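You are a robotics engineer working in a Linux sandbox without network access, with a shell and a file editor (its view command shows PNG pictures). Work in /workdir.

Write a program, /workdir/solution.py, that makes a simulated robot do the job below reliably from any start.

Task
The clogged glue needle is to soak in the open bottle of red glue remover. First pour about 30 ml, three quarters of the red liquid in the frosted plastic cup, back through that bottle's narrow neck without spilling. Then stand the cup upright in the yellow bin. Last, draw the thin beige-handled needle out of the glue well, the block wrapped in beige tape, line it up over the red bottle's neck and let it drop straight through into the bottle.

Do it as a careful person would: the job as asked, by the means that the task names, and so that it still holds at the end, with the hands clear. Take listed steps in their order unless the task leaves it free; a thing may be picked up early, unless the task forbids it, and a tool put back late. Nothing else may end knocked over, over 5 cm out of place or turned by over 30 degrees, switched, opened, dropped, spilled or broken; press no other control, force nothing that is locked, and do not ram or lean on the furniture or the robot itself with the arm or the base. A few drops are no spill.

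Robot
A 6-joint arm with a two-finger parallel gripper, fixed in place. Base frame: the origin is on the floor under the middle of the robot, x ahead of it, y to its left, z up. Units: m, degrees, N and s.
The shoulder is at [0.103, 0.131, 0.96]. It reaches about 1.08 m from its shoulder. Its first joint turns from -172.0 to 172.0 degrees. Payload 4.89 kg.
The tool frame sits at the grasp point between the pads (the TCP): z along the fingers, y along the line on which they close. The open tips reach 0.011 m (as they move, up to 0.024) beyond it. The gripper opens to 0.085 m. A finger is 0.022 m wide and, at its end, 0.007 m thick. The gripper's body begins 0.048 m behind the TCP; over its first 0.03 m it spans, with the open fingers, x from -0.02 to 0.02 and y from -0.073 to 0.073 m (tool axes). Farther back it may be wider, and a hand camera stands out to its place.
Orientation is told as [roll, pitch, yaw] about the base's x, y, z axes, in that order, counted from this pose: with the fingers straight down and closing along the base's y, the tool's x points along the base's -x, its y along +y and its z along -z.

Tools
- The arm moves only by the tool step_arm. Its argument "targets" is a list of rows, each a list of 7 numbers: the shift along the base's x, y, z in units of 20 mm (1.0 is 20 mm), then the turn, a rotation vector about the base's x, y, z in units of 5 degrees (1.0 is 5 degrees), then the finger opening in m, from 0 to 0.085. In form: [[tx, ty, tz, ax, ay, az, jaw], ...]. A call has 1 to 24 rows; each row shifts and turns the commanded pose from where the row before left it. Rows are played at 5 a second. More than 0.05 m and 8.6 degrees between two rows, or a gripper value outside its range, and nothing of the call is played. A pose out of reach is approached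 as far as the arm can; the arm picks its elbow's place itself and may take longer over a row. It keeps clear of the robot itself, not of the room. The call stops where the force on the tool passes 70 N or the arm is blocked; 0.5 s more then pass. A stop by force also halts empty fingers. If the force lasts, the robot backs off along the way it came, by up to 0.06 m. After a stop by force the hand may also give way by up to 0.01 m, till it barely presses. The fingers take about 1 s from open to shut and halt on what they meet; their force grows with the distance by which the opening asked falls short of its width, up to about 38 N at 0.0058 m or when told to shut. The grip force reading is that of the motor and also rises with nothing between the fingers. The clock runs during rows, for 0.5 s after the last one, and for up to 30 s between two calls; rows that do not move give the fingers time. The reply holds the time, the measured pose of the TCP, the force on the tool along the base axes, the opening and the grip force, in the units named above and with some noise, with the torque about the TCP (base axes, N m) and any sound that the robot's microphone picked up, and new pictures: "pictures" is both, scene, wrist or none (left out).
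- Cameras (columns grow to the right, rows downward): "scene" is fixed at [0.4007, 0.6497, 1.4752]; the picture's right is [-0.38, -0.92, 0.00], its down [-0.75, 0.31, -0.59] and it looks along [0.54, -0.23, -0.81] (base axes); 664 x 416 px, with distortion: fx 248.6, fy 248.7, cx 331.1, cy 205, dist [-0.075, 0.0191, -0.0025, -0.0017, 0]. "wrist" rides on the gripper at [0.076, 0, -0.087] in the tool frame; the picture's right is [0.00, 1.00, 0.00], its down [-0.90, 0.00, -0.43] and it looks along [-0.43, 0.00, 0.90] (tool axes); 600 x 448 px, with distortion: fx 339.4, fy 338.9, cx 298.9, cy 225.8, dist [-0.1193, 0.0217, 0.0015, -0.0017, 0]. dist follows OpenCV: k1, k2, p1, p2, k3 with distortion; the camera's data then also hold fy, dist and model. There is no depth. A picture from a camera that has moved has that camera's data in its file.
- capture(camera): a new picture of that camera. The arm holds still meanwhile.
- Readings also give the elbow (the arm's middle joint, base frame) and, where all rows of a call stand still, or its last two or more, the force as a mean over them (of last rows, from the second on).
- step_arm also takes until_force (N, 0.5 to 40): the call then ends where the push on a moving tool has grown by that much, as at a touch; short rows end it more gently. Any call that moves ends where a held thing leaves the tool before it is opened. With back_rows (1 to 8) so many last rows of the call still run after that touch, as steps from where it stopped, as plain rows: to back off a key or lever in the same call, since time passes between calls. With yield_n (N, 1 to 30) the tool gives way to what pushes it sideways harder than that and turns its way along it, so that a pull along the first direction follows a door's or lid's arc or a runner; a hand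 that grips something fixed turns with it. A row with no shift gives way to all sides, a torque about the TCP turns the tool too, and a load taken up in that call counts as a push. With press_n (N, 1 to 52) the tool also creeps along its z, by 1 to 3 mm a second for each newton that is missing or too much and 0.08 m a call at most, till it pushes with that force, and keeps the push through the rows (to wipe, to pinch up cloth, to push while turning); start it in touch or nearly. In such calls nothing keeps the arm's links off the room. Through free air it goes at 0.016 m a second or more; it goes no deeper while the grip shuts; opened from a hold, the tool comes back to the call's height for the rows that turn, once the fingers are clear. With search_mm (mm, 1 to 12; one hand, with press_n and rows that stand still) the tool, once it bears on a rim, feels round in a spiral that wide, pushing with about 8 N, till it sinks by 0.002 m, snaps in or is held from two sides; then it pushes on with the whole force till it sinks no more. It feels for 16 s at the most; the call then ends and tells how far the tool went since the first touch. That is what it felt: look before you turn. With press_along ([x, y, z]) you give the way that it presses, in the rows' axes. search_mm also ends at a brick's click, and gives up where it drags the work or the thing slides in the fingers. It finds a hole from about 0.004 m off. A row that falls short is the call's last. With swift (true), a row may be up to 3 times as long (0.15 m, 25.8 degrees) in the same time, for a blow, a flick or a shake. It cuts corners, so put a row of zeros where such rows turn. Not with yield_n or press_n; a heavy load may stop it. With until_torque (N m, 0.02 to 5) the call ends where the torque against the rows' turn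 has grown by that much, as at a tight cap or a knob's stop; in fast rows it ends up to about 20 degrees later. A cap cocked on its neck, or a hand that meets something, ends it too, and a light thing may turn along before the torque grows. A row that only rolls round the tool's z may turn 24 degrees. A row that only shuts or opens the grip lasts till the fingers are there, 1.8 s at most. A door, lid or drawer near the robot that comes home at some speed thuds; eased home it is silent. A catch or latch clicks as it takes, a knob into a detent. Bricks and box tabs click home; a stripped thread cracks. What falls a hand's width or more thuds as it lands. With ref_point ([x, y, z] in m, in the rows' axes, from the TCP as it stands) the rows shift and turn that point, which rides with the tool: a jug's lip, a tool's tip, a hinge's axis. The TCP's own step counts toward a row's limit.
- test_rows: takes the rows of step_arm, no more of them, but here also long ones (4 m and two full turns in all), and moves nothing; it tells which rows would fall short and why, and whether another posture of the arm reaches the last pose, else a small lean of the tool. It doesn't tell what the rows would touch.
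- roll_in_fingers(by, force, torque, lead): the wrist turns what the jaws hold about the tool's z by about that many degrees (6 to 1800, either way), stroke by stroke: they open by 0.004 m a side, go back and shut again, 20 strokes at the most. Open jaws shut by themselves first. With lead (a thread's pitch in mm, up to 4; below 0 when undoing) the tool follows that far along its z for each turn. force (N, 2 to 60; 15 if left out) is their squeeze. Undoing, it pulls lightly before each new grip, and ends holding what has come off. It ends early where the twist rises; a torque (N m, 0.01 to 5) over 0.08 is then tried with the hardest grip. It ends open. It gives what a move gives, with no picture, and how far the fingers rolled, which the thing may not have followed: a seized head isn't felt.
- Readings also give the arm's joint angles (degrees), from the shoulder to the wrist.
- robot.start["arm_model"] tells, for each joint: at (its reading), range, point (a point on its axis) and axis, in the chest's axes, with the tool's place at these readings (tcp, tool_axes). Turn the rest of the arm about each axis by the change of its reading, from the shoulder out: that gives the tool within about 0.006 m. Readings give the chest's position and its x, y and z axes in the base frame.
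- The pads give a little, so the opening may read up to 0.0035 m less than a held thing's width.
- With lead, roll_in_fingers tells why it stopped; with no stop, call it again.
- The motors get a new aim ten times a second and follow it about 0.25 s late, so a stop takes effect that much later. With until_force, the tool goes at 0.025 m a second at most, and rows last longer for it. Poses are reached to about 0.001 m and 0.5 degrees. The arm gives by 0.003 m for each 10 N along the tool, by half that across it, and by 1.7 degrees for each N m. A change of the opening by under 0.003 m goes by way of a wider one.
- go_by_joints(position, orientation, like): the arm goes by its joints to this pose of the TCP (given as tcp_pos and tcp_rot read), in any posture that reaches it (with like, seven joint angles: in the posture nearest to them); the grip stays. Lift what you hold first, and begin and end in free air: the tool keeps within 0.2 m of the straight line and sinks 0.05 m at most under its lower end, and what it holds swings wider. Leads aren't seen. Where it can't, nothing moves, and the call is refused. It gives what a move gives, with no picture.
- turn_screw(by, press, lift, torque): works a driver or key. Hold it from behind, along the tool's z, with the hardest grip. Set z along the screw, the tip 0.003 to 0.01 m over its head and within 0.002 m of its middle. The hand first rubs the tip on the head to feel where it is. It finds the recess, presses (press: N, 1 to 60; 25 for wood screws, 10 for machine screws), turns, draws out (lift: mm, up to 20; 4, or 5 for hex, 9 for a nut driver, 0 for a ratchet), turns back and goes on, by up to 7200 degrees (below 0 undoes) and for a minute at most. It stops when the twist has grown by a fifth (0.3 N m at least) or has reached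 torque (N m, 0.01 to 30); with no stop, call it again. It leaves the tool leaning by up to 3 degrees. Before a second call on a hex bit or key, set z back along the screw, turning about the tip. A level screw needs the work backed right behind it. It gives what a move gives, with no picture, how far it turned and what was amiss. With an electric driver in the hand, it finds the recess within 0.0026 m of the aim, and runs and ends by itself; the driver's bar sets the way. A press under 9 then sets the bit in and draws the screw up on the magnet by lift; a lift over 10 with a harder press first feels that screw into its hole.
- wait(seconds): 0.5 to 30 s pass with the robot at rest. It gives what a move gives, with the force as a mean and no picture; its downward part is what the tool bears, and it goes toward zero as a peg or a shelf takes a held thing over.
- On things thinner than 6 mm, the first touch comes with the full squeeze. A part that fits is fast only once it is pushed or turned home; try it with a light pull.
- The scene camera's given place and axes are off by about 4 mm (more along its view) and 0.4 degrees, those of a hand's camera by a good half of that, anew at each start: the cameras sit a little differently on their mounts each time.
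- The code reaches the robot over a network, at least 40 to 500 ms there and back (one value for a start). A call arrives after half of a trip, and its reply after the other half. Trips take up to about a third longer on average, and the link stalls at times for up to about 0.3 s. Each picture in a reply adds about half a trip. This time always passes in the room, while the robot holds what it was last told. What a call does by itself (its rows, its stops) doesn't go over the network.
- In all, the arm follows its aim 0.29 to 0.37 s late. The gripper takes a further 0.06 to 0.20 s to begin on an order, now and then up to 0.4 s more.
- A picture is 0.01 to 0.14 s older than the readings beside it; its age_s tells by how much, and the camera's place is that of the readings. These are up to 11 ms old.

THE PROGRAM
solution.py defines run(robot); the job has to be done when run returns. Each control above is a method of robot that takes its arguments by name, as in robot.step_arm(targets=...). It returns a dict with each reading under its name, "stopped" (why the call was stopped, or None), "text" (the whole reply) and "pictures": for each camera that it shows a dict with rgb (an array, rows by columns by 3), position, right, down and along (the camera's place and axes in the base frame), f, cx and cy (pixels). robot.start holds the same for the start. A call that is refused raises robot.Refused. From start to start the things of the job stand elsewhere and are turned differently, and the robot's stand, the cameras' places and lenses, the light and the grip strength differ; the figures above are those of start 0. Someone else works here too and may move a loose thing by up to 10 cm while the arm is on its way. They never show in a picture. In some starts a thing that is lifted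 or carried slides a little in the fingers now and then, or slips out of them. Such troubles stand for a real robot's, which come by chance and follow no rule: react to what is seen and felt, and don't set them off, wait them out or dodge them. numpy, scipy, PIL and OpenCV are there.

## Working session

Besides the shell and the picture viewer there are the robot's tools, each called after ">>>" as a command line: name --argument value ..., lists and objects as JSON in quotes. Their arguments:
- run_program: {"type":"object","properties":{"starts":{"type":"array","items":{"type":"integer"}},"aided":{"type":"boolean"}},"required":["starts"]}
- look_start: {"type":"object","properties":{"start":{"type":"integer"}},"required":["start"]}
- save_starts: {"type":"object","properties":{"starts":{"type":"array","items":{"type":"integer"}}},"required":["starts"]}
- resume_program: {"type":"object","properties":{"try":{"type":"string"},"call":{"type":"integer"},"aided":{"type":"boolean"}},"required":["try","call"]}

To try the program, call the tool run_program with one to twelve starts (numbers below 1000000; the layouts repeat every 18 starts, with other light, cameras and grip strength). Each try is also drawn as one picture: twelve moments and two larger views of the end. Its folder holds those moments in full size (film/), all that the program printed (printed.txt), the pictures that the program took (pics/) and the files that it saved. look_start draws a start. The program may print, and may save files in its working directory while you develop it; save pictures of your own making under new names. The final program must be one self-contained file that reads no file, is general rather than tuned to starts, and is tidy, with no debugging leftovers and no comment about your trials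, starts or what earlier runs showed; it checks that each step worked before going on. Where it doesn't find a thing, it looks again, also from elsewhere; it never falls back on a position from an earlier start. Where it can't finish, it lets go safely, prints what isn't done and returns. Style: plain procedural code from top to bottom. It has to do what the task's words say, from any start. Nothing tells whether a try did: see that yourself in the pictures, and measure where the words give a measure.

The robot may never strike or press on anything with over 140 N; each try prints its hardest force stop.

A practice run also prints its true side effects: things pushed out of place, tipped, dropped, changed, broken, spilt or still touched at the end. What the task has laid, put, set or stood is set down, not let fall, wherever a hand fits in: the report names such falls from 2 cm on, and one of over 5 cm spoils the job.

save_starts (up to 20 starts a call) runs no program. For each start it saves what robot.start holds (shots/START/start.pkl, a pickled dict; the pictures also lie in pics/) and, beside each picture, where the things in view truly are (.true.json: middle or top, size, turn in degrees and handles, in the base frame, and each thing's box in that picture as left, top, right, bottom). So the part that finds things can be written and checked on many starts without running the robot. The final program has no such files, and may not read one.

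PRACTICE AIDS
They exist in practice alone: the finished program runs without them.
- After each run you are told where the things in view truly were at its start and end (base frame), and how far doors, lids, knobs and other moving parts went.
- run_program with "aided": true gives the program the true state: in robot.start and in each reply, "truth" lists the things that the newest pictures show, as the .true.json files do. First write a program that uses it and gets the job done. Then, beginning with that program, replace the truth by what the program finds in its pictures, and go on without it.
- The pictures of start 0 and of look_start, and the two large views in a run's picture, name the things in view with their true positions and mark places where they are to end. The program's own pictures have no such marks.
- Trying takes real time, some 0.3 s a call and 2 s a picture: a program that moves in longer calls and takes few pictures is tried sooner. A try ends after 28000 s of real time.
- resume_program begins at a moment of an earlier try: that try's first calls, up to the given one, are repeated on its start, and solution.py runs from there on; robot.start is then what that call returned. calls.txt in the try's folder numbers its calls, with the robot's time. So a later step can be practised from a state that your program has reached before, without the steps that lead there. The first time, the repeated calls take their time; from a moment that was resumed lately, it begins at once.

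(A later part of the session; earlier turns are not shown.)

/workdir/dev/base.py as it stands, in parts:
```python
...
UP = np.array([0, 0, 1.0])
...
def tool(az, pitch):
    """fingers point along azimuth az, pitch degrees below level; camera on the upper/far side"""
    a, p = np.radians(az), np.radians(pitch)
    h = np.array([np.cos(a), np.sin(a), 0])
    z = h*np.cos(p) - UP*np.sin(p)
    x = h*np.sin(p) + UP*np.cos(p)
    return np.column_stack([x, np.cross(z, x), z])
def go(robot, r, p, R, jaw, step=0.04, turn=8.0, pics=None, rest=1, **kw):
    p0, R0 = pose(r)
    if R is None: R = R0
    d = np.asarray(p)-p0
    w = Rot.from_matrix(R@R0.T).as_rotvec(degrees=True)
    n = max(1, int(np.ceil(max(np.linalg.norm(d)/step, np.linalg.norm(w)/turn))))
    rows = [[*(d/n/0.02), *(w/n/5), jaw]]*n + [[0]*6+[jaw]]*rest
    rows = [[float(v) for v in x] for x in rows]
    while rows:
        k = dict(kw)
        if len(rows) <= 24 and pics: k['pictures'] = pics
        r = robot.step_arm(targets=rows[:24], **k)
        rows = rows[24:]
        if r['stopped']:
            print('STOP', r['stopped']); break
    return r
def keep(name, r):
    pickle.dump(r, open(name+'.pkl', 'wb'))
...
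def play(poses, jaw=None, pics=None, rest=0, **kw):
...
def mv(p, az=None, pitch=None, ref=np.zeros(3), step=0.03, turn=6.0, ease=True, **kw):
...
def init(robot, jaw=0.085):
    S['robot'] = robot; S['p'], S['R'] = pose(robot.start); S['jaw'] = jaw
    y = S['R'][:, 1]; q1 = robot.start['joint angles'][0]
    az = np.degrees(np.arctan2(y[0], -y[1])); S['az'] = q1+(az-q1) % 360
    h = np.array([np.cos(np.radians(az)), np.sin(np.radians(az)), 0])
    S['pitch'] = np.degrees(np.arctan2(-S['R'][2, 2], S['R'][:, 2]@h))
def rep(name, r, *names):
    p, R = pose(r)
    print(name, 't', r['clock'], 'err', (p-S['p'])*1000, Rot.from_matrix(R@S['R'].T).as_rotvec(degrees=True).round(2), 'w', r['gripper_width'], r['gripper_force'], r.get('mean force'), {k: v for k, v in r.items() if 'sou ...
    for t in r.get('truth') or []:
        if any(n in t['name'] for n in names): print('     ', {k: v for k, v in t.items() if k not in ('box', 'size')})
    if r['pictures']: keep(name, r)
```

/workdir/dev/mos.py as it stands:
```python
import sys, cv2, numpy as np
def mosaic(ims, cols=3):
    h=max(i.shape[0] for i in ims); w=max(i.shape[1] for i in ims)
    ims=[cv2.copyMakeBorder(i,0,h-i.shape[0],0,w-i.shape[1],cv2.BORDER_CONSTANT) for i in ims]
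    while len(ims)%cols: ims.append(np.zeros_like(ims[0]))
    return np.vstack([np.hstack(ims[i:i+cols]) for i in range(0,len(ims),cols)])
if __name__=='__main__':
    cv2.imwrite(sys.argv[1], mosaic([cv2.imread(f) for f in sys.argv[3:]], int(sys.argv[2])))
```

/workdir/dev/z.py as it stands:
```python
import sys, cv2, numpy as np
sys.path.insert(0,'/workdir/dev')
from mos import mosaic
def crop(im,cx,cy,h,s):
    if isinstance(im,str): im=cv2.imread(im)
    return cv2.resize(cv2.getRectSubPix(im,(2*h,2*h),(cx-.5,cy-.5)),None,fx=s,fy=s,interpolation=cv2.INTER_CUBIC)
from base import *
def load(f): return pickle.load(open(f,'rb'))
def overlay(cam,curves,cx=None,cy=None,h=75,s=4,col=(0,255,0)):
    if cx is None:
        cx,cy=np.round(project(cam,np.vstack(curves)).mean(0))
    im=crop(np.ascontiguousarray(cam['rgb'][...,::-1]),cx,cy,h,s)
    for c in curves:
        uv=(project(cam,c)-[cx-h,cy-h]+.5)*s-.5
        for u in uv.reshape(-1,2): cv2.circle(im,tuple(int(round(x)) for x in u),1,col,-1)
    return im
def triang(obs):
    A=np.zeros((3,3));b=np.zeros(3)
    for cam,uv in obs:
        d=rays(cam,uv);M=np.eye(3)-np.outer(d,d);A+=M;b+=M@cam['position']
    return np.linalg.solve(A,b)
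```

```bash
cd /workdir; grep -v remover runs/005_start0/printed.txt | head -48 | cut -c1-170; cat > dev/show.py <<'E'
import sys; sys.path.insert(0,'/workdir/dev')
from z import *
d=sys.argv[1]; ims=[]
for n in sys.argv[3:]:
    c='wrist'
    if n.endswith(':s'): n=n[:-2]; c='scene'
    im=np.ascontiguousarray(load(f'{d}/{n}.pkl')['pictures'][c]['rgb'][...,::-1])[:,:600].copy()
    cv2.putText(im,n,(5,20),0,0.7,(0,255,0),2); ims.append(im)
cv2.imwrite('/workdir/pics/m.png',mosaic(ims,int(sys.argv[2])))
E
python3 dev/show.py runs/005_start0 3 pre at closed l2 l4 l5 t70 t74 t76 t78 t80 h2
```

```text
pre t 12.6 err [-0.2812  0.494   0.1678] [0.09 0.24 0.01] w 0.0853 0.0 [0.1, -0.09, -0.16] {}
      {'name': 'frosted plastic cup', 'centre': [0.497, 0.601, 0.793], 'yaw': -27.0, 'tilt': 0, 'foot_top_z': [0.75, 0.836]}
at t 16.7 err [ 0.2  0.1 -0.6] [0.09 0.24 0.01] w 0.0853 0.0 [-0.16, 0.12, -0.19] {}
      {'name': 'frosted plastic cup', 'centre': [0.497, 0.601, 0.793], 'yaw': -27.0, 'tilt': 0, 'foot_top_z': [0.75, 0.836]}
close0.076 t 18.8 err [ 0.1  0.1 -0.6] [0.09 0.24 0.01] w 0.0762 0.0 [0.22, 0.0, -0.03] {}
      {'name': 'frosted plastic cup', 'centre': [0.497, 0.601, 0.793], 'yaw': -27.0, 'tilt': 0, 'foot_top_z': [0.75, 0.836]}
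close0.072 t 20.5 err [ 0.1  0.1 -0.5] [0.09 0.24 0.01] w 0.0728 0.7 [-0.19, -0.15, -0.07] {}
      {'name': 'frosted plastic cup', 'centre': [0.497, 0.601, 0.793], 'yaw': -27.0, 'tilt': 0, 'foot_top_z': [0.75, 0.836]}
close0.068 t 22.6 err [-0.4  0.   0.6] [0.04 0.12 0.06] w 0.0709 8.1 [-0.25, -0.3, 0.74] {}
      {'name': 'frosted plastic cup', 'centre': [0.497, 0.601, 0.793], 'yaw': -27.0, 'tilt': 0, 'foot_top_z': [0.75, 0.836]}
close0.064 t 24.6 err [-0.2  0.   1.1] [0.23 0.08 0.07] w 0.0686 19.1 [-0.21, 0.04, 2.08] {}
      {'name': 'frosted plastic cup', 'centre': [0.497, 0.601, 0.793], 'yaw': -27.0, 'tilt': 0, 'foot_top_z': [0.75, 0.837]}
close0.06 t 27.2 err [-0.4 -0.1  1.8] [ 0.35  0.23 -0.01] w 0.0661 23.7 [-0.14, -0.18, 3.92] {}
      {'name': 'frosted plastic cup', 'centre': [0.497, 0.601, 0.793], 'yaw': -27.0, 'tilt': 0, 'foot_top_z': [0.75, 0.837]}
closed t 28.3 err [-0.4 -0.1  1.8] [ 0.35  0.23 -0.01] w 0.0661 23.4 [0.14, -0.45, 4.52] {}
      {'name': 'frosted plastic cup', 'centre': [0.497, 0.601, 0.793], 'yaw': -27.0, 'tilt': 0, 'foot_top_z': [0.75, 0.837]}
l1 t 31.2 err [ 0.3 -0.2 -0.2] [ 0.16  0.27 -0.03] w 0.0659 23.3 [0.18, -0.26, -0.26] {}
      {'name': 'frosted plastic cup', 'centre': [0.498, 0.601, 0.811], 'yaw': -27.0, 'tilt': 0, 'foot_top_z': [0.768, 0.855]}
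l2 t 35.3 err [-0.2 -0.4  0. ] [ 0.16  0.27 -0.03] w 0.0651 20.0 [0.0, -0.08, -0.37] {}
      {'name': 'frosted plastic cup', 'centre': [0.497, 0.601, 0.967], 'yaw': -30.0, 'tilt': 1, 'foot_top_z': [0.924, 1.011]}
l3 t 46.1 err [ 0.8 -0.5 -0.1] [0.18 0.2  0.03] w 0.0654 20.2 [0.06, -0.26, -0.32] {}
      {'name': 'frosted plastic cup', 'centre': [0.421, 0.518, 0.981], 'yaw': -160.0, 'tilt': 0, 'foot_top_z': [0.938, 1.025]}
l4 t 59.8 err [-0.4098 -0.1441 -0.1313] [ 0.19 -0.07 -0.1 ] w 0.0648 19.8 [0.06, 0.17, -0.44] {}
      {'name': 'frosted plastic cup', 'centre': [0.586, 0.829, 0.952], 'yaw': -176.0, 'tilt': 57, 'foot_top_z': [0.885, 1.019]}
l5 t 62.9 err [-1.0042  0.1449  0.5033] [-0.15 -0.13 -0.09] w 0.0648 20.1 [0.16, -0.11, -0.41] {}
      {'name': 'frosted plastic cup', 'centre': [0.585, 0.829, 0.908], 'yaw': -178.0, 'tilt': 60, 'foot_top_z': [0.841, 0.975]}
t64 t 64.8 err [-1.1297  0.0992  0.8108] [-0.03  0.2  -0.  ] w 0.0648 19.4 None {}
      {'name': 'frosted plastic cup', 'centre': [0.585, 0.828, 0.91], 'yaw': -180.0, 'tilt': 62, 'foot_top_z': [0.844, 0.976]}
t66 t 66.7 err [0.0589 0.2921 0.0471] [-0.   0.  -0.1] w 0.0648 19.7 None {}
      {'name': 'frosted plastic cup', 'centre': [0.585, 0.828, 0.911], 'yaw': 179.0, 'tilt': 64, 'foot_top_z': [0.845, 0.977]}
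t68 t 68.6 err [-0.1388 -0.0773  0.3135] [-0.12 -0.04 -0.05] w 0.0648 19.4 None {}
      {'name': 'frosted plastic cup', 'centre': [0.585, 0.827, 0.913], 'yaw': 178.0, 'tilt': 66, 'foot_top_z': [0.848, 0.978]}
t70 t 70.5 err [-1.0231  0.19    0.5115] [ 0.22  0.01 -0.14] w 0.0648 19.9 None {}
      {'name': 'frosted plastic cup', 'centre': [0.584, 0.827, 0.915], 'yaw': 176.0, 'tilt': 69, 'foot_top_z': [0.851, 0.979]}
t72 t 72.4 err [-0.0945 -0.4071  0.7423] [ 0.09 -0.03 -0.1 ] w 0.0648 19.3 None {}
      {'name': 'frosted plastic cup', 'centre': [0.585, 0.826, 0.916], 'yaw': 175.0, 'tilt': 70, 'foot_top_z': [0.853, 0.98]}
t74 t 74.3 err [-0.6533  0.0303  0.7073] [-0.12 -0.04 -0.06] w 0.0648 19.6 None {}
      {'name': 'frosted plastic cup', 'centre': [0.584, 0.825, 0.918], 'yaw': 173.0, 'tilt': 72, 'foot_top_z': [0.855, 0.981]}
t76 t 76.2 err [-0.5     0.5011  1.3078] [ 0.05  0.14 -0.07] w 0.0648 19.9 None {}
      {'name': 'frosted plastic cup', 'centre': [0.584, 0.825, 0.92], 'yaw': 172.0, 'tilt': 74, 'foot_top_z': [0.858, 0.982]}
t78 t 78.1 err [-0.3349 -0.096   1.1449] [ 0.12  0.03 -0.03] w 0.0648 19.9 None {}
      {'name': 'frosted plastic cup', 'centre': [0.584, 0.824, 0.922], 'yaw': 170.0, 'tilt': 76, 'foot_top_z': [0.861, 0.982]}
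t80 t 80.0 err [-0.4586 -0.362   0.7199] [-0.12 -0.03 -0.17] w 0.0648 19.9 None {}
      {'name': 'frosted plastic cup', 'centre': [0.583, 0.822, 0.923], 'yaw': 169.0, 'tilt': 78, 'foot_top_z': [0.863, 0.983]}
h0 t 82.2 err [-0.5586 -0.362   0.6199] [-0.12 -0.03 -0.17] w 0.0648 19.5 [0.09, -0.28, -0.13] {}
      {'name': 'frosted plastic cup', 'centre': [0.583, 0.822, 0.923], 'yaw': 169.0, 'tilt': 78, 'foot_top_z': [0.863, 0.982]}
h1 t 84.2 err [-0.5586 -0.362   0.6199] [-0.12 -0.03 -0.17] w 0.0648 19.5 [0.2, -0.05, -0.21] {}
      {'name': 'frosted plastic cup', 'centre': [0.583, 0.822, 0.923], 'yaw': 169.0, 'tilt': 78, 'foot_top_z': [0.863, 0.982]}
```

View /workdir/pics/m.png

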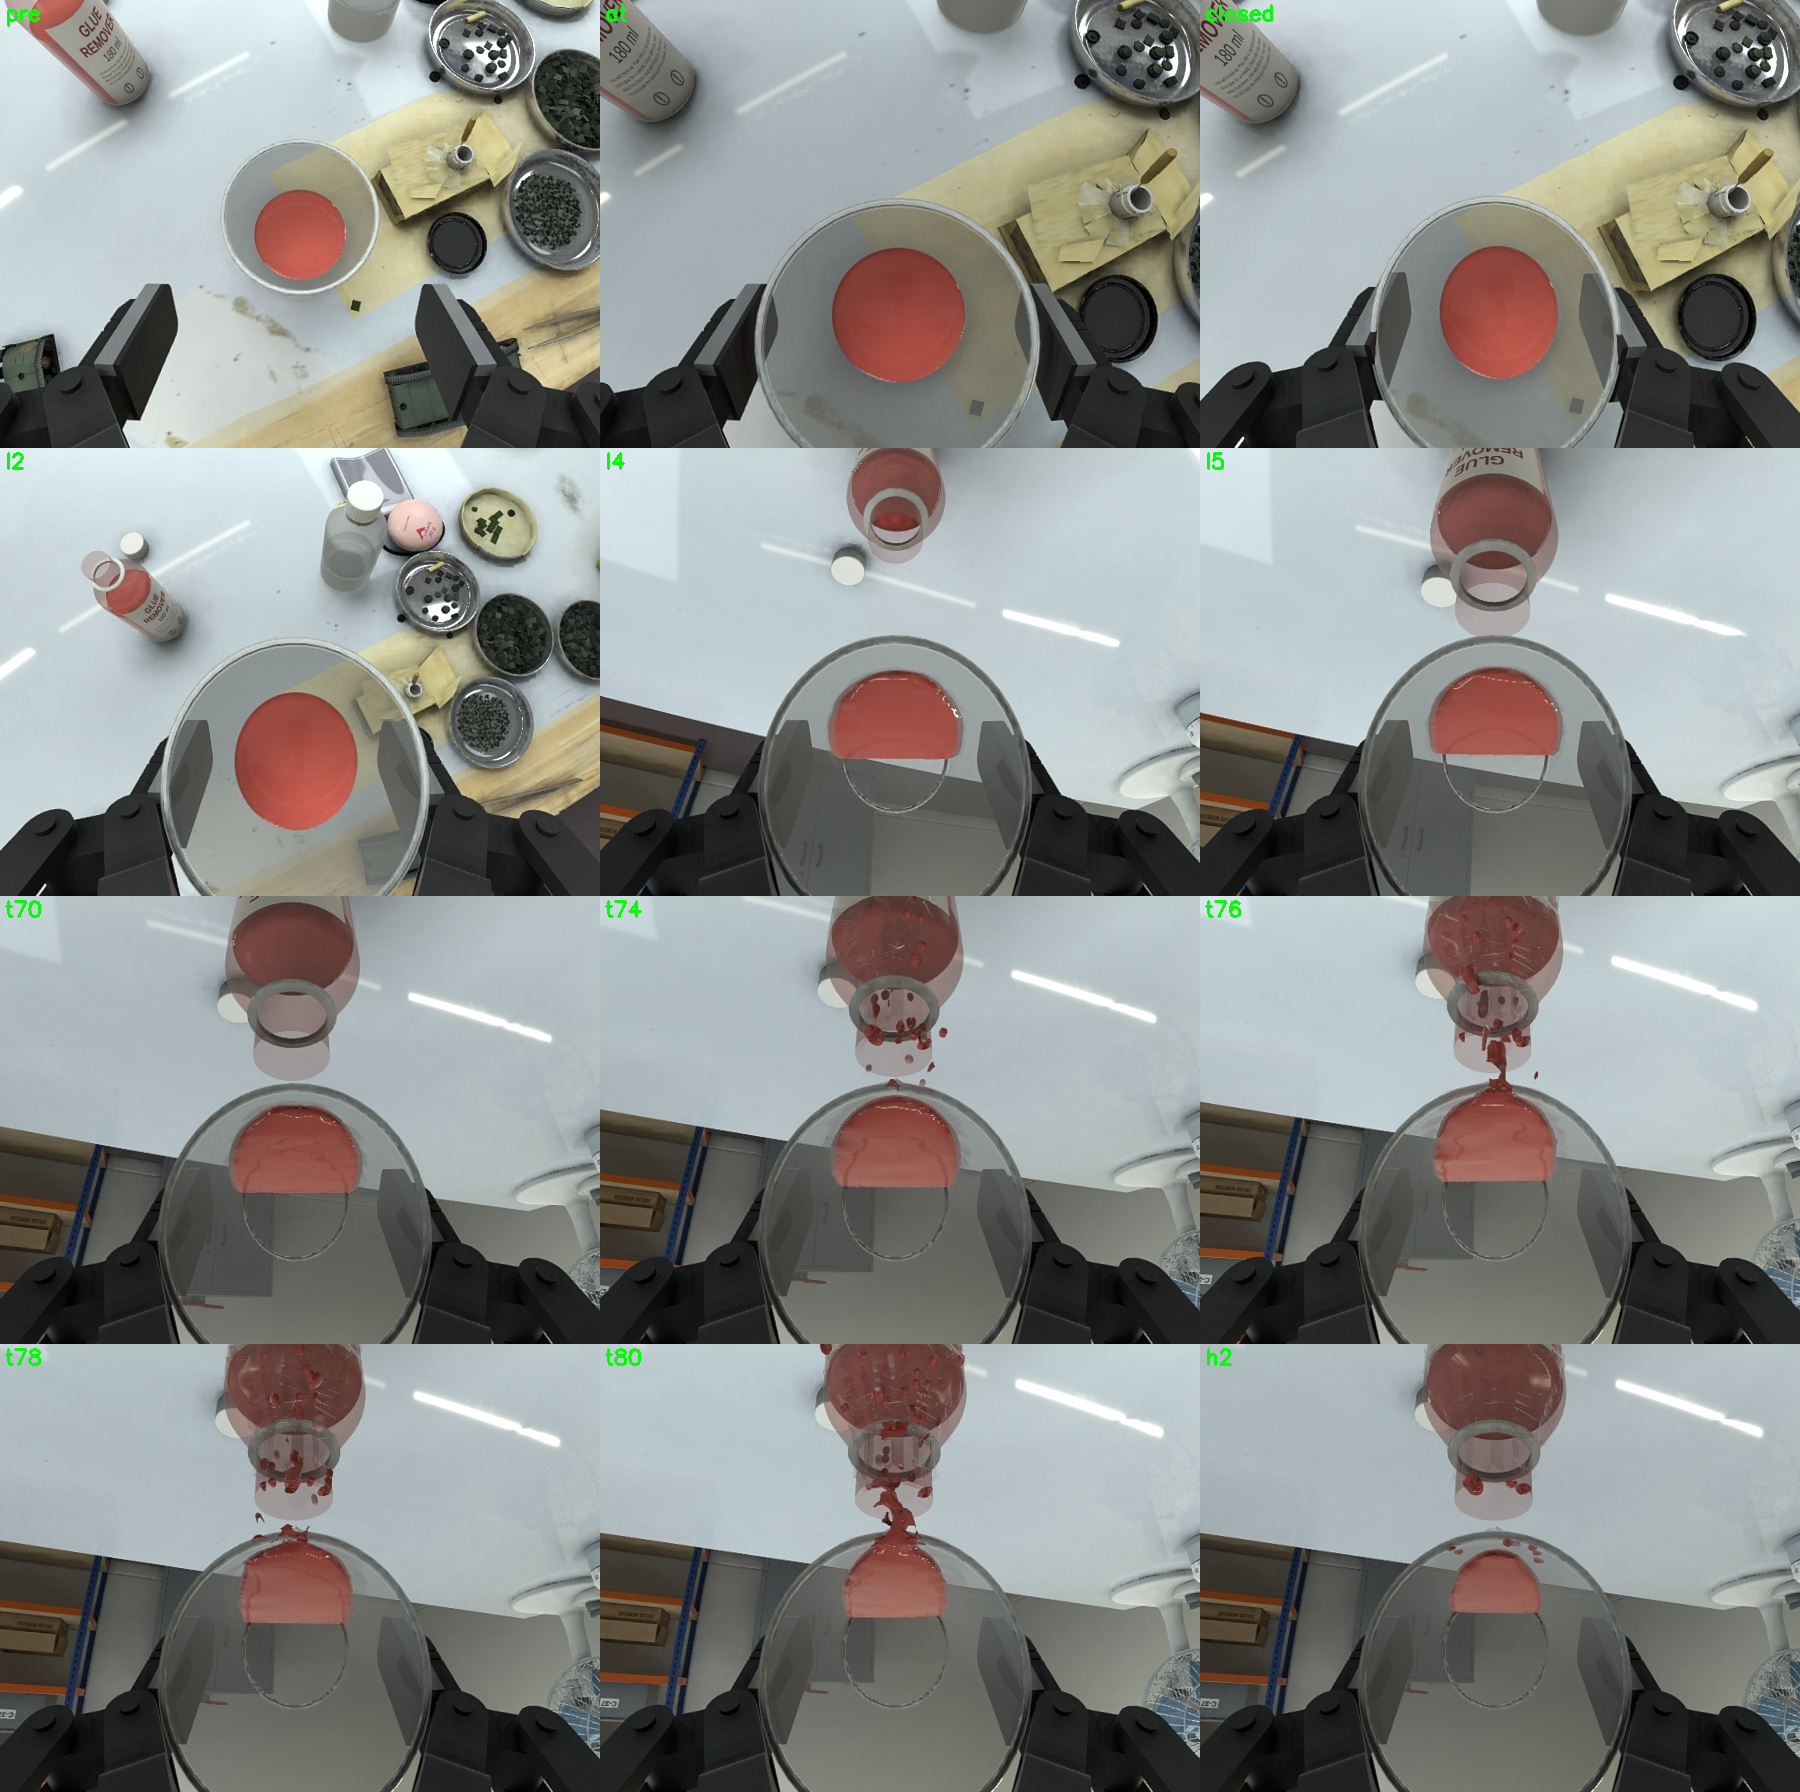

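```bash
cd /workdir; python3 - <<'E'
import sys; sys.path.insert(0,'dev')
from z import *
ims=[]
for n in 't72 t74 t76 t78 t80 h0'.split():
    c=load(f'runs/005_start0/{n}.pkl')['pictures']['wrist']
    ims.append(crop(np.ascontiguousarray(c['rgb'][...,::-1]),295,170,100,3)[::-1,::-1])
for n in 't80 b1 end'.split():
    c=load(f'runs/005_start0/{n}.pkl')['pictures']['scene']
    ims.append(crop(np.ascontiguousarray(c['rgb'][...,::-1]),255,310,100,3))
cv2.imwrite('pics/m.png',mosaic(ims,3))
E
```

```text
(no output)
```

View /workdir/pics/m.png

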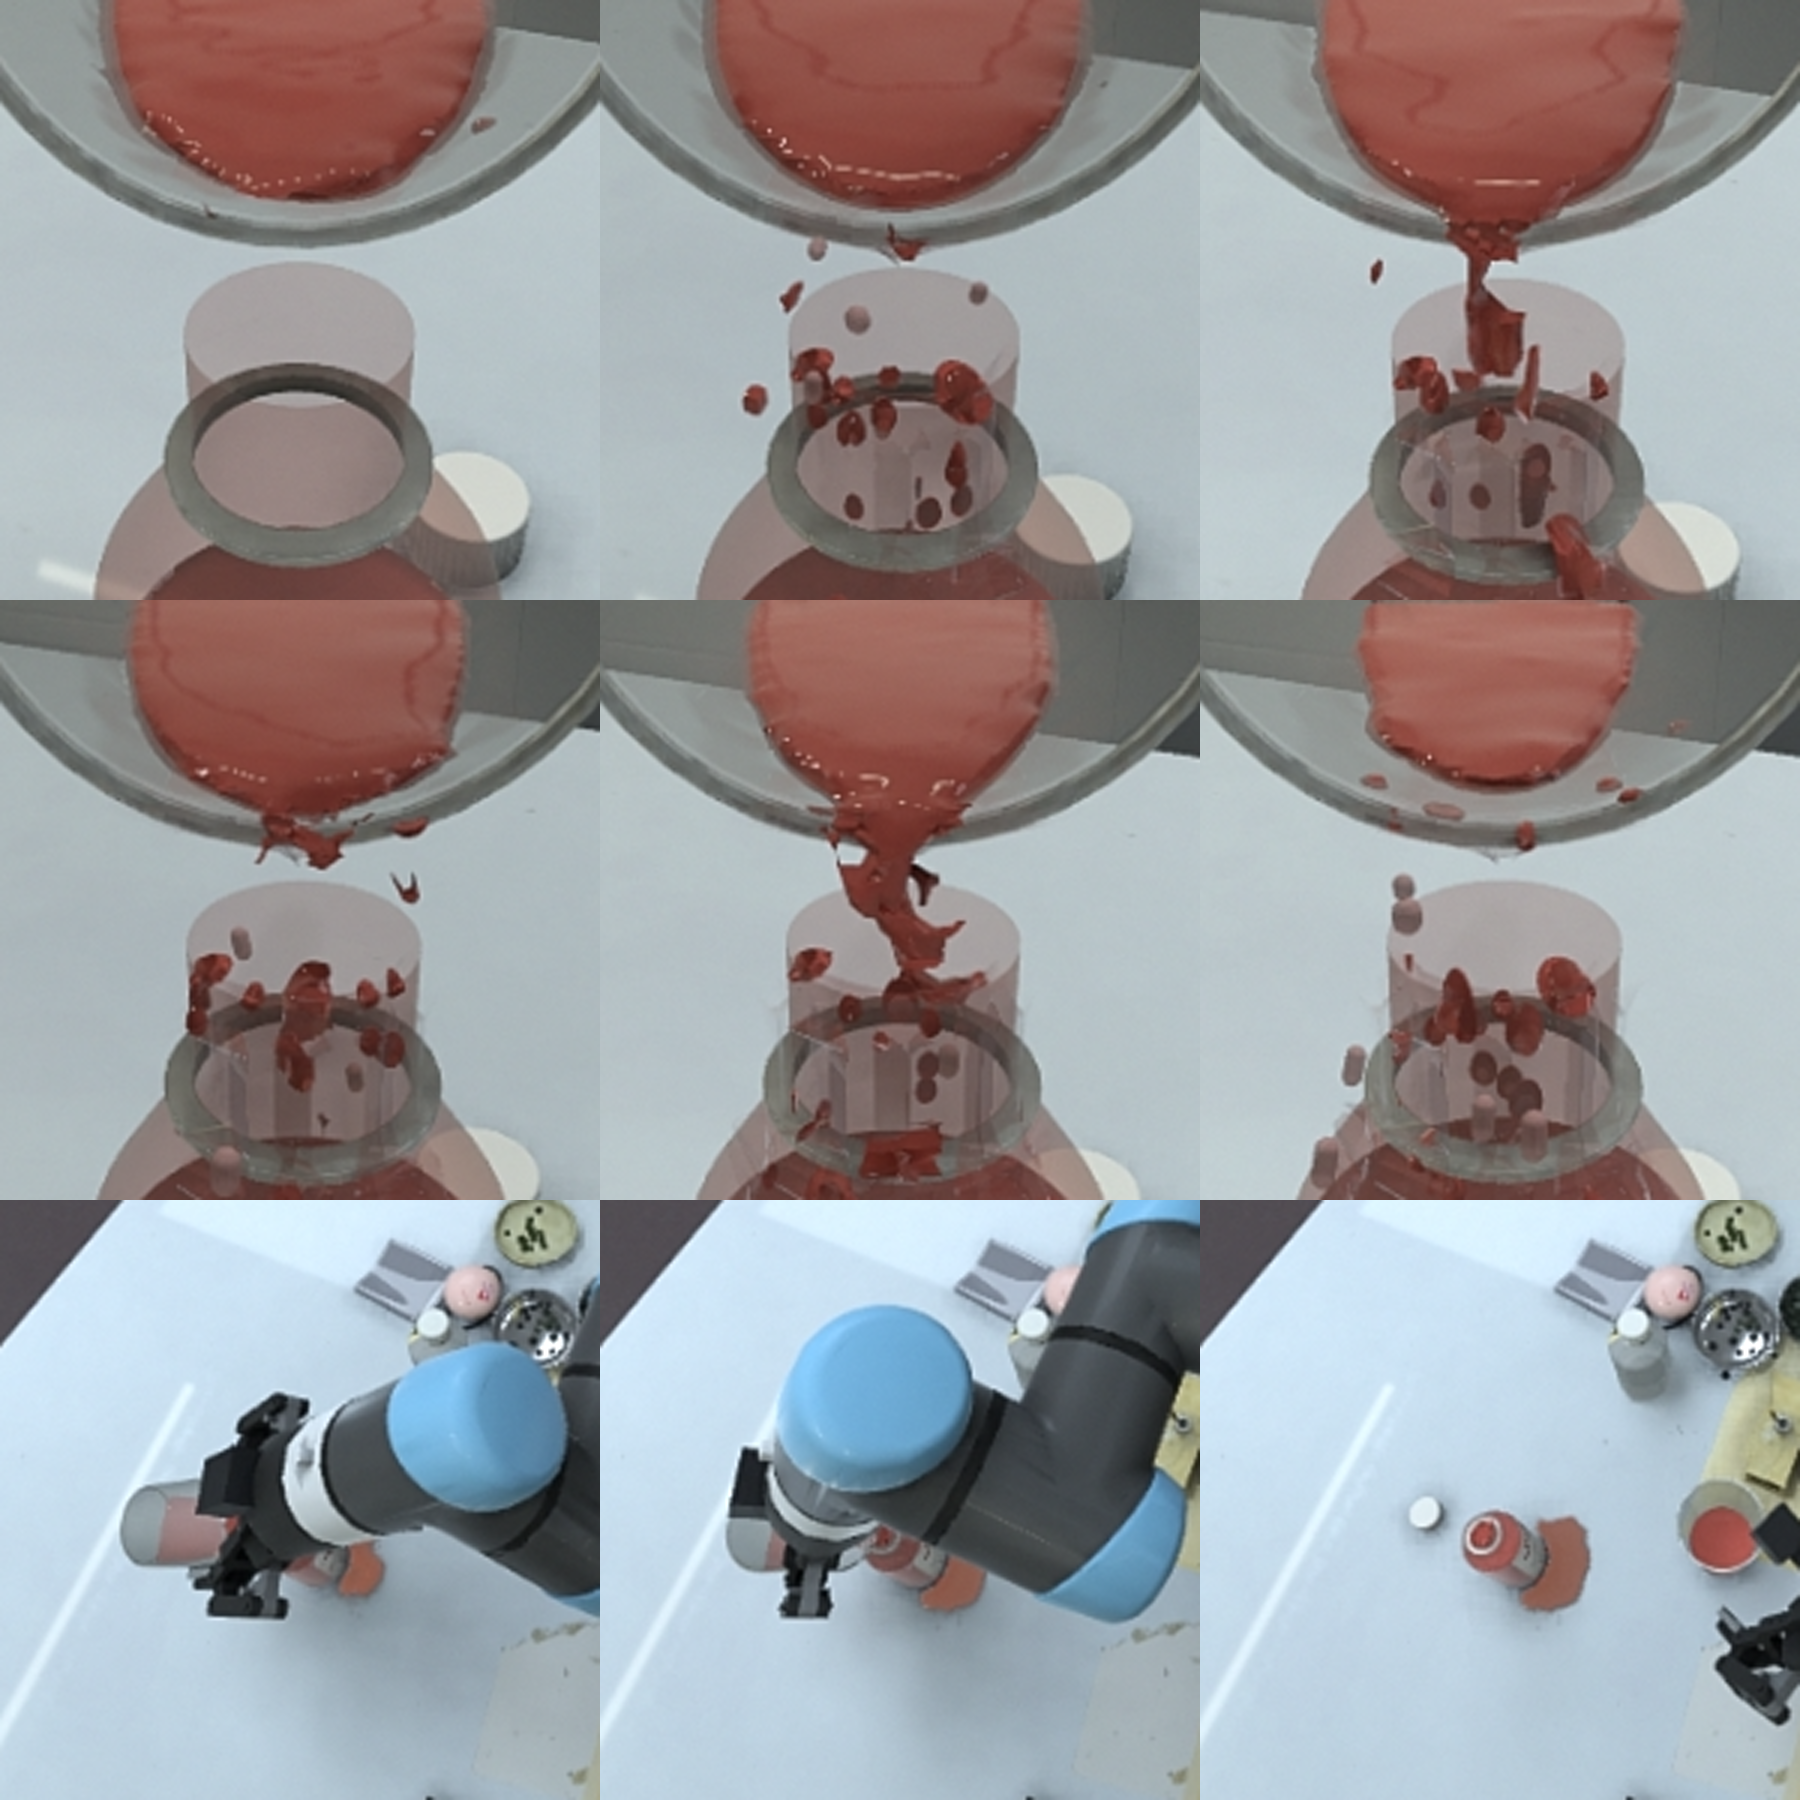

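View /workdir/runs/005_start0/film.png

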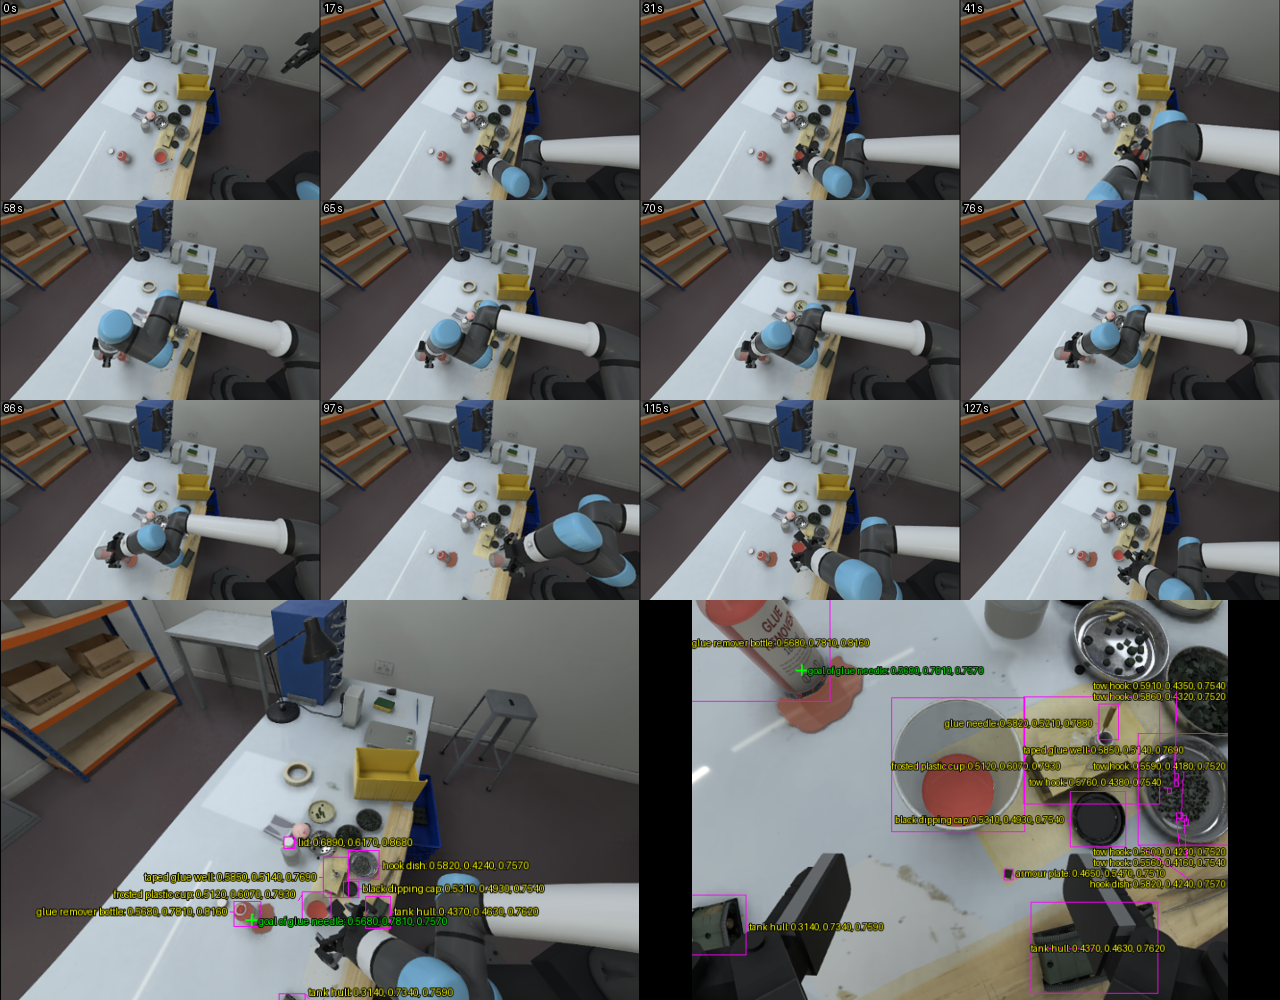

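```bash
cd /workdir; grep -n "59.8" runs/005_start0/calls.txt; cat >> dev/base.py <<'E'
def nextparam():
    L=open('/workdir/dev/queue.txt').read().strip().split('\n')
    open('/workdir/dev/queue.txt','w').write('\n'.join(L[1:])+'\n')
    print('PARAM',L[0])
    return eval(L[0])
E
cat > dev/e4.py <<'E'
def run(robot):
    init(robot,0.06)
    off,side,gap,rate=nextparam()
    bot=np.array([0.568,0.781,0.883]); P=57; az2=250
    h2=np.array([np.cos(np.radians(az2)),np.sin(np.radians(az2)),0]); y2=np.cross(UP,h2)
    lip=tool(0,55).T@np.array([0.035,0,0.028])
    tgt=bot+h2*off/1000+y2*side/1000+UP*gap/1000
    r=mv(tgt+UP*0.004,az2,P+66,ref=lip,turn=1,step=0.01,pics='wrist',rest=2); keep('a',r)
    r=mv(tgt,az2,P+74,ref=lip,turn=rate/5,ease=False,pics='wrist'); keep('b',r)
    r=mv(tgt,az2,P+78,ref=lip,turn=rate/5,ease=False,pics='wrist'); keep('c',r)
    r=play([],rest=10,pics='wrist'); rep('d',r,'cup')
    r=mv(tgt+UP*0.006,az2,P+62,ref=lip,turn=3)
    r=mv(tgt+UP*0.05,pics='both'); keep('e',r)
E
cat dev/base.py dev/e4.py > solution.py; printf '(-2,0,9,2.5)\n(-6,0,9,2.5)\n(-2,0,9,0.4)\n(-2,4,9,2.5)\n' > dev/queue.txt; chmod 666 dev/queue.txt
```

```text
17:17 59.8 s step_arm
```

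>>> resume_program --try "005_start0" --call 17 --aided true

```text
start 0: the program ran to its end; ended at 79 s after 6 calls; force stops 0; side effects: rinse cup tipped; rinse cup is still touched; picture: runs/006_start0/film.png
truly, at the start (base frame, m): frosted plastic cup middle [0.497, 0.601, 0.793], turned -27.0 degrees; glue remover bottle middle [0.568, 0.781, 0.816], turned -6.0 degrees; reject bin top [0.83, 0.198, 0.754], turned -26.0 degrees
truly, at the end (base frame, m): frosted plastic cup middle [0.574, 0.797, 0.932], turned -179.0 degrees; glue remover bottle middle [0.568, 0.781, 0.816], turned -6.0 degrees; lid middle [0.636, 0.849, 0.758], turned -45.0 degrees; tank hull middle [0.314, 0.734, 0.759], turned 35.0 degrees; domed cream lid middle [0.76, 0.561, 0.779], turned -45.0 degrees; bag of spare wheels middle [0.805, 0.62, 0.754]; wheel dish middle [0.697, 0.515, 0.757], turned -45.0 degrees; hair tie middle [0.761, 0.558, 0.752]; tank hull middle [0.437, 0.463, 0.762], turned -58.0 degrees; hook dish middle [0.582, 0.424, 0.757], turned -45.0 degrees; taped flap dish middle [0.81, 0.466, 0.756], turned -45.0 degrees
truly, parts that move: tweezer arm turns from 0 (shut) to 6 (open) degrees: -0 at the start, -0 to -0 on the way, -0 at the end
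PARAM (-2,0,9,2.5)
d t 74.3 err [0.3062 0.1978 0.2939] [-0.26  0.17 -0.13] w 0.0647 19.6 [0.04, -0.1, -0.17] {}
      {'name': 'frosted plastic cup', 'centre': [0.587, 0.83, 0.917], 'yaw': 169.0, 'tilt': 78, 'foot_top_z': [0.857, 0.977]}
```

```bash
cd /workdir; cat dev/queue.txt
```

```text
(-6,0,9,2.5)
(-2,0,9,0.4)
(-2,4,9,2.5)
```

>>> resume_program --try "005_start0" --call 17 --aided true

```text
start 0: the program ran to its end; ended at 79 s after 6 calls; force stops 0; side effects: rinse cup tipped; rinse cup is still touched; picture: runs/007_start0/film.png
truly, at the start (base frame, m): frosted plastic cup middle [0.497, 0.601, 0.793], turned -27.0 degrees; glue remover bottle middle [0.568, 0.781, 0.816], turned -6.0 degrees; reject bin top [0.83, 0.198, 0.754], turned -26.0 degrees
truly, at the end (base frame, m): frosted plastic cup middle [0.573, 0.798, 0.93], turned -176.0 degrees; glue remover bottle middle [0.568, 0.781, 0.816], turned -6.0 degrees; lid middle [0.636, 0.849, 0.758], turned -45.0 degrees; tank hull middle [0.314, 0.734, 0.759], turned 35.0 degrees; domed cream lid middle [0.76, 0.561, 0.779], turned -45.0 degrees; bag of spare wheels middle [0.805, 0.62, 0.754]; hair tie middle [0.761, 0.558, 0.752]; wheel dish middle [0.697, 0.515, 0.757], turned -45.0 degrees; tank hull middle [0.437, 0.463, 0.762], turned -58.0 degrees; hook dish middle [0.582, 0.424, 0.757], turned -45.0 degrees; taped flap dish middle [0.81, 0.466, 0.756], turned -45.0 degrees
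PARAM (-6,0,9,2.5)
d t 74.3 err [0.2381 0.439  0.1939] [-0.21  0.   -0.07] w 0.0647 19.2 [0.04, -0.1, -0.3] {}
      {'name': 'frosted plastic cup', 'centre': [0.587, 0.832, 0.914], 'yaw': 173.0, 'tilt': 73, 'foot_top_z': [0.852, 0.976]}
```

>>> resume_program --try "005_start0" --call 17 --aided true

```text
start 0: the program ran to its end; ended at 110 s after 12 calls; force stops 0; side effects: rinse cup tipped; rinse cup is still touched; picture: runs/008_start0/film.png
truly, at the start (base frame, m): frosted plastic cup middle [0.497, 0.601, 0.793], turned -27.0 degrees; glue remover bottle middle [0.568, 0.781, 0.816], turned -6.0 degrees; reject bin top [0.83, 0.198, 0.754], turned -26.0 degrees
truly, at the end (base frame, m): frosted plastic cup middle [0.576, 0.801, 0.93], turned -180.0 degrees; glue remover bottle middle [0.568, 0.781, 0.816], turned -6.0 degrees; lid middle [0.636, 0.849, 0.758], turned -45.0 degrees; tank hull middle [0.314, 0.734, 0.759], turned 35.0 degrees; domed cream lid middle [0.76, 0.561, 0.779], turned -45.0 degrees; bag of spare wheels middle [0.805, 0.62, 0.754]; hair tie middle [0.761, 0.558, 0.752]; wheel dish middle [0.697, 0.515, 0.757], turned -45.0 degrees; tank hull middle [0.437, 0.463, 0.762], turned -58.0 degrees; hook dish middle [0.582, 0.424, 0.757], turned -45.0 degrees; taped flap dish middle [0.81, 0.466, 0.756], turned -45.0 degrees
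PARAM (-2,0,9,0.4)
d t 105.0 err [ 2.3062  4.4978 -3.7061] [ 0.66 -0.54 -0.08] w 0.0647 19.8 [0.02, 0.1, -0.36] {}
      {'name': 'frosted plastic cup', 'centre': [0.589, 0.835, 0.913], 'yaw': 168.0, 'tilt': 79, 'foot_top_z': [0.854, 0.973]}
```

>>> resume_program --try "005_start0" --call 17 --aided true

```text
start 0: the program ran to its end; ended at 79 s after 6 calls; force stops 0; side effects: rinse cup tipped; rinse cup is still touched; something was spilt; picture: runs/009_start0/film.png
truly, at the start (base frame, m): frosted plastic cup middle [0.497, 0.601, 0.793], turned -27.0 degrees; glue remover bottle middle [0.568, 0.781, 0.816], turned -6.0 degrees; reject bin top [0.83, 0.198, 0.754], turned -26.0 degrees
truly, at the end (base frame, m): frosted plastic cup middle [0.577, 0.795, 0.932], turned -179.0 degrees; glue remover bottle middle [0.568, 0.781, 0.816], turned -6.0 degrees; lid middle [0.636, 0.849, 0.758], turned -45.0 degrees; tank hull middle [0.314, 0.734, 0.759], turned 35.0 degrees; domed cream lid middle [0.76, 0.561, 0.779], turned -45.0 degrees; bag of spare wheels middle [0.805, 0.62, 0.754]; wheel dish middle [0.697, 0.515, 0.757], turned -45.0 degrees; tank hull middle [0.437, 0.463, 0.762], turned -58.0 degrees; hook dish middle [0.582, 0.424, 0.757], turned -45.0 degrees; taped flap dish middle [0.81, 0.466, 0.756], turned -45.0 degrees
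PARAM (-2,4,9,2.5)
d t 74.3 err [0.6474 0.3659 0.3939] [-0.12 -0.03 -0.07] w 0.0647 19.6 [0.04, -0.1, -0.17] {}
      {'name': 'frosted plastic cup', 'centre': [0.591, 0.829, 0.917], 'yaw': 169.0, 'tilt': 78, 'foot_top_z': [0.857, 0.977]}
```

```bash
cd /workdir; python3 - <<'E'
import sys; sys.path.insert(0,'dev')
from z import *
ims=[]
for k in (6,7,8,9):
  for n in 'a b c d'.split():
    c=load(f'runs/00{k}_start0/{n}.pkl')['pictures']['wrist']
    ims.append(crop(np.ascontiguousarray(c['rgb'][...,::-1]),295,200,110,2)[::-1,::-1])
cv2.imwrite('pics/m.png',mosaic(ims,4))
E
```

```text
(no output)
```

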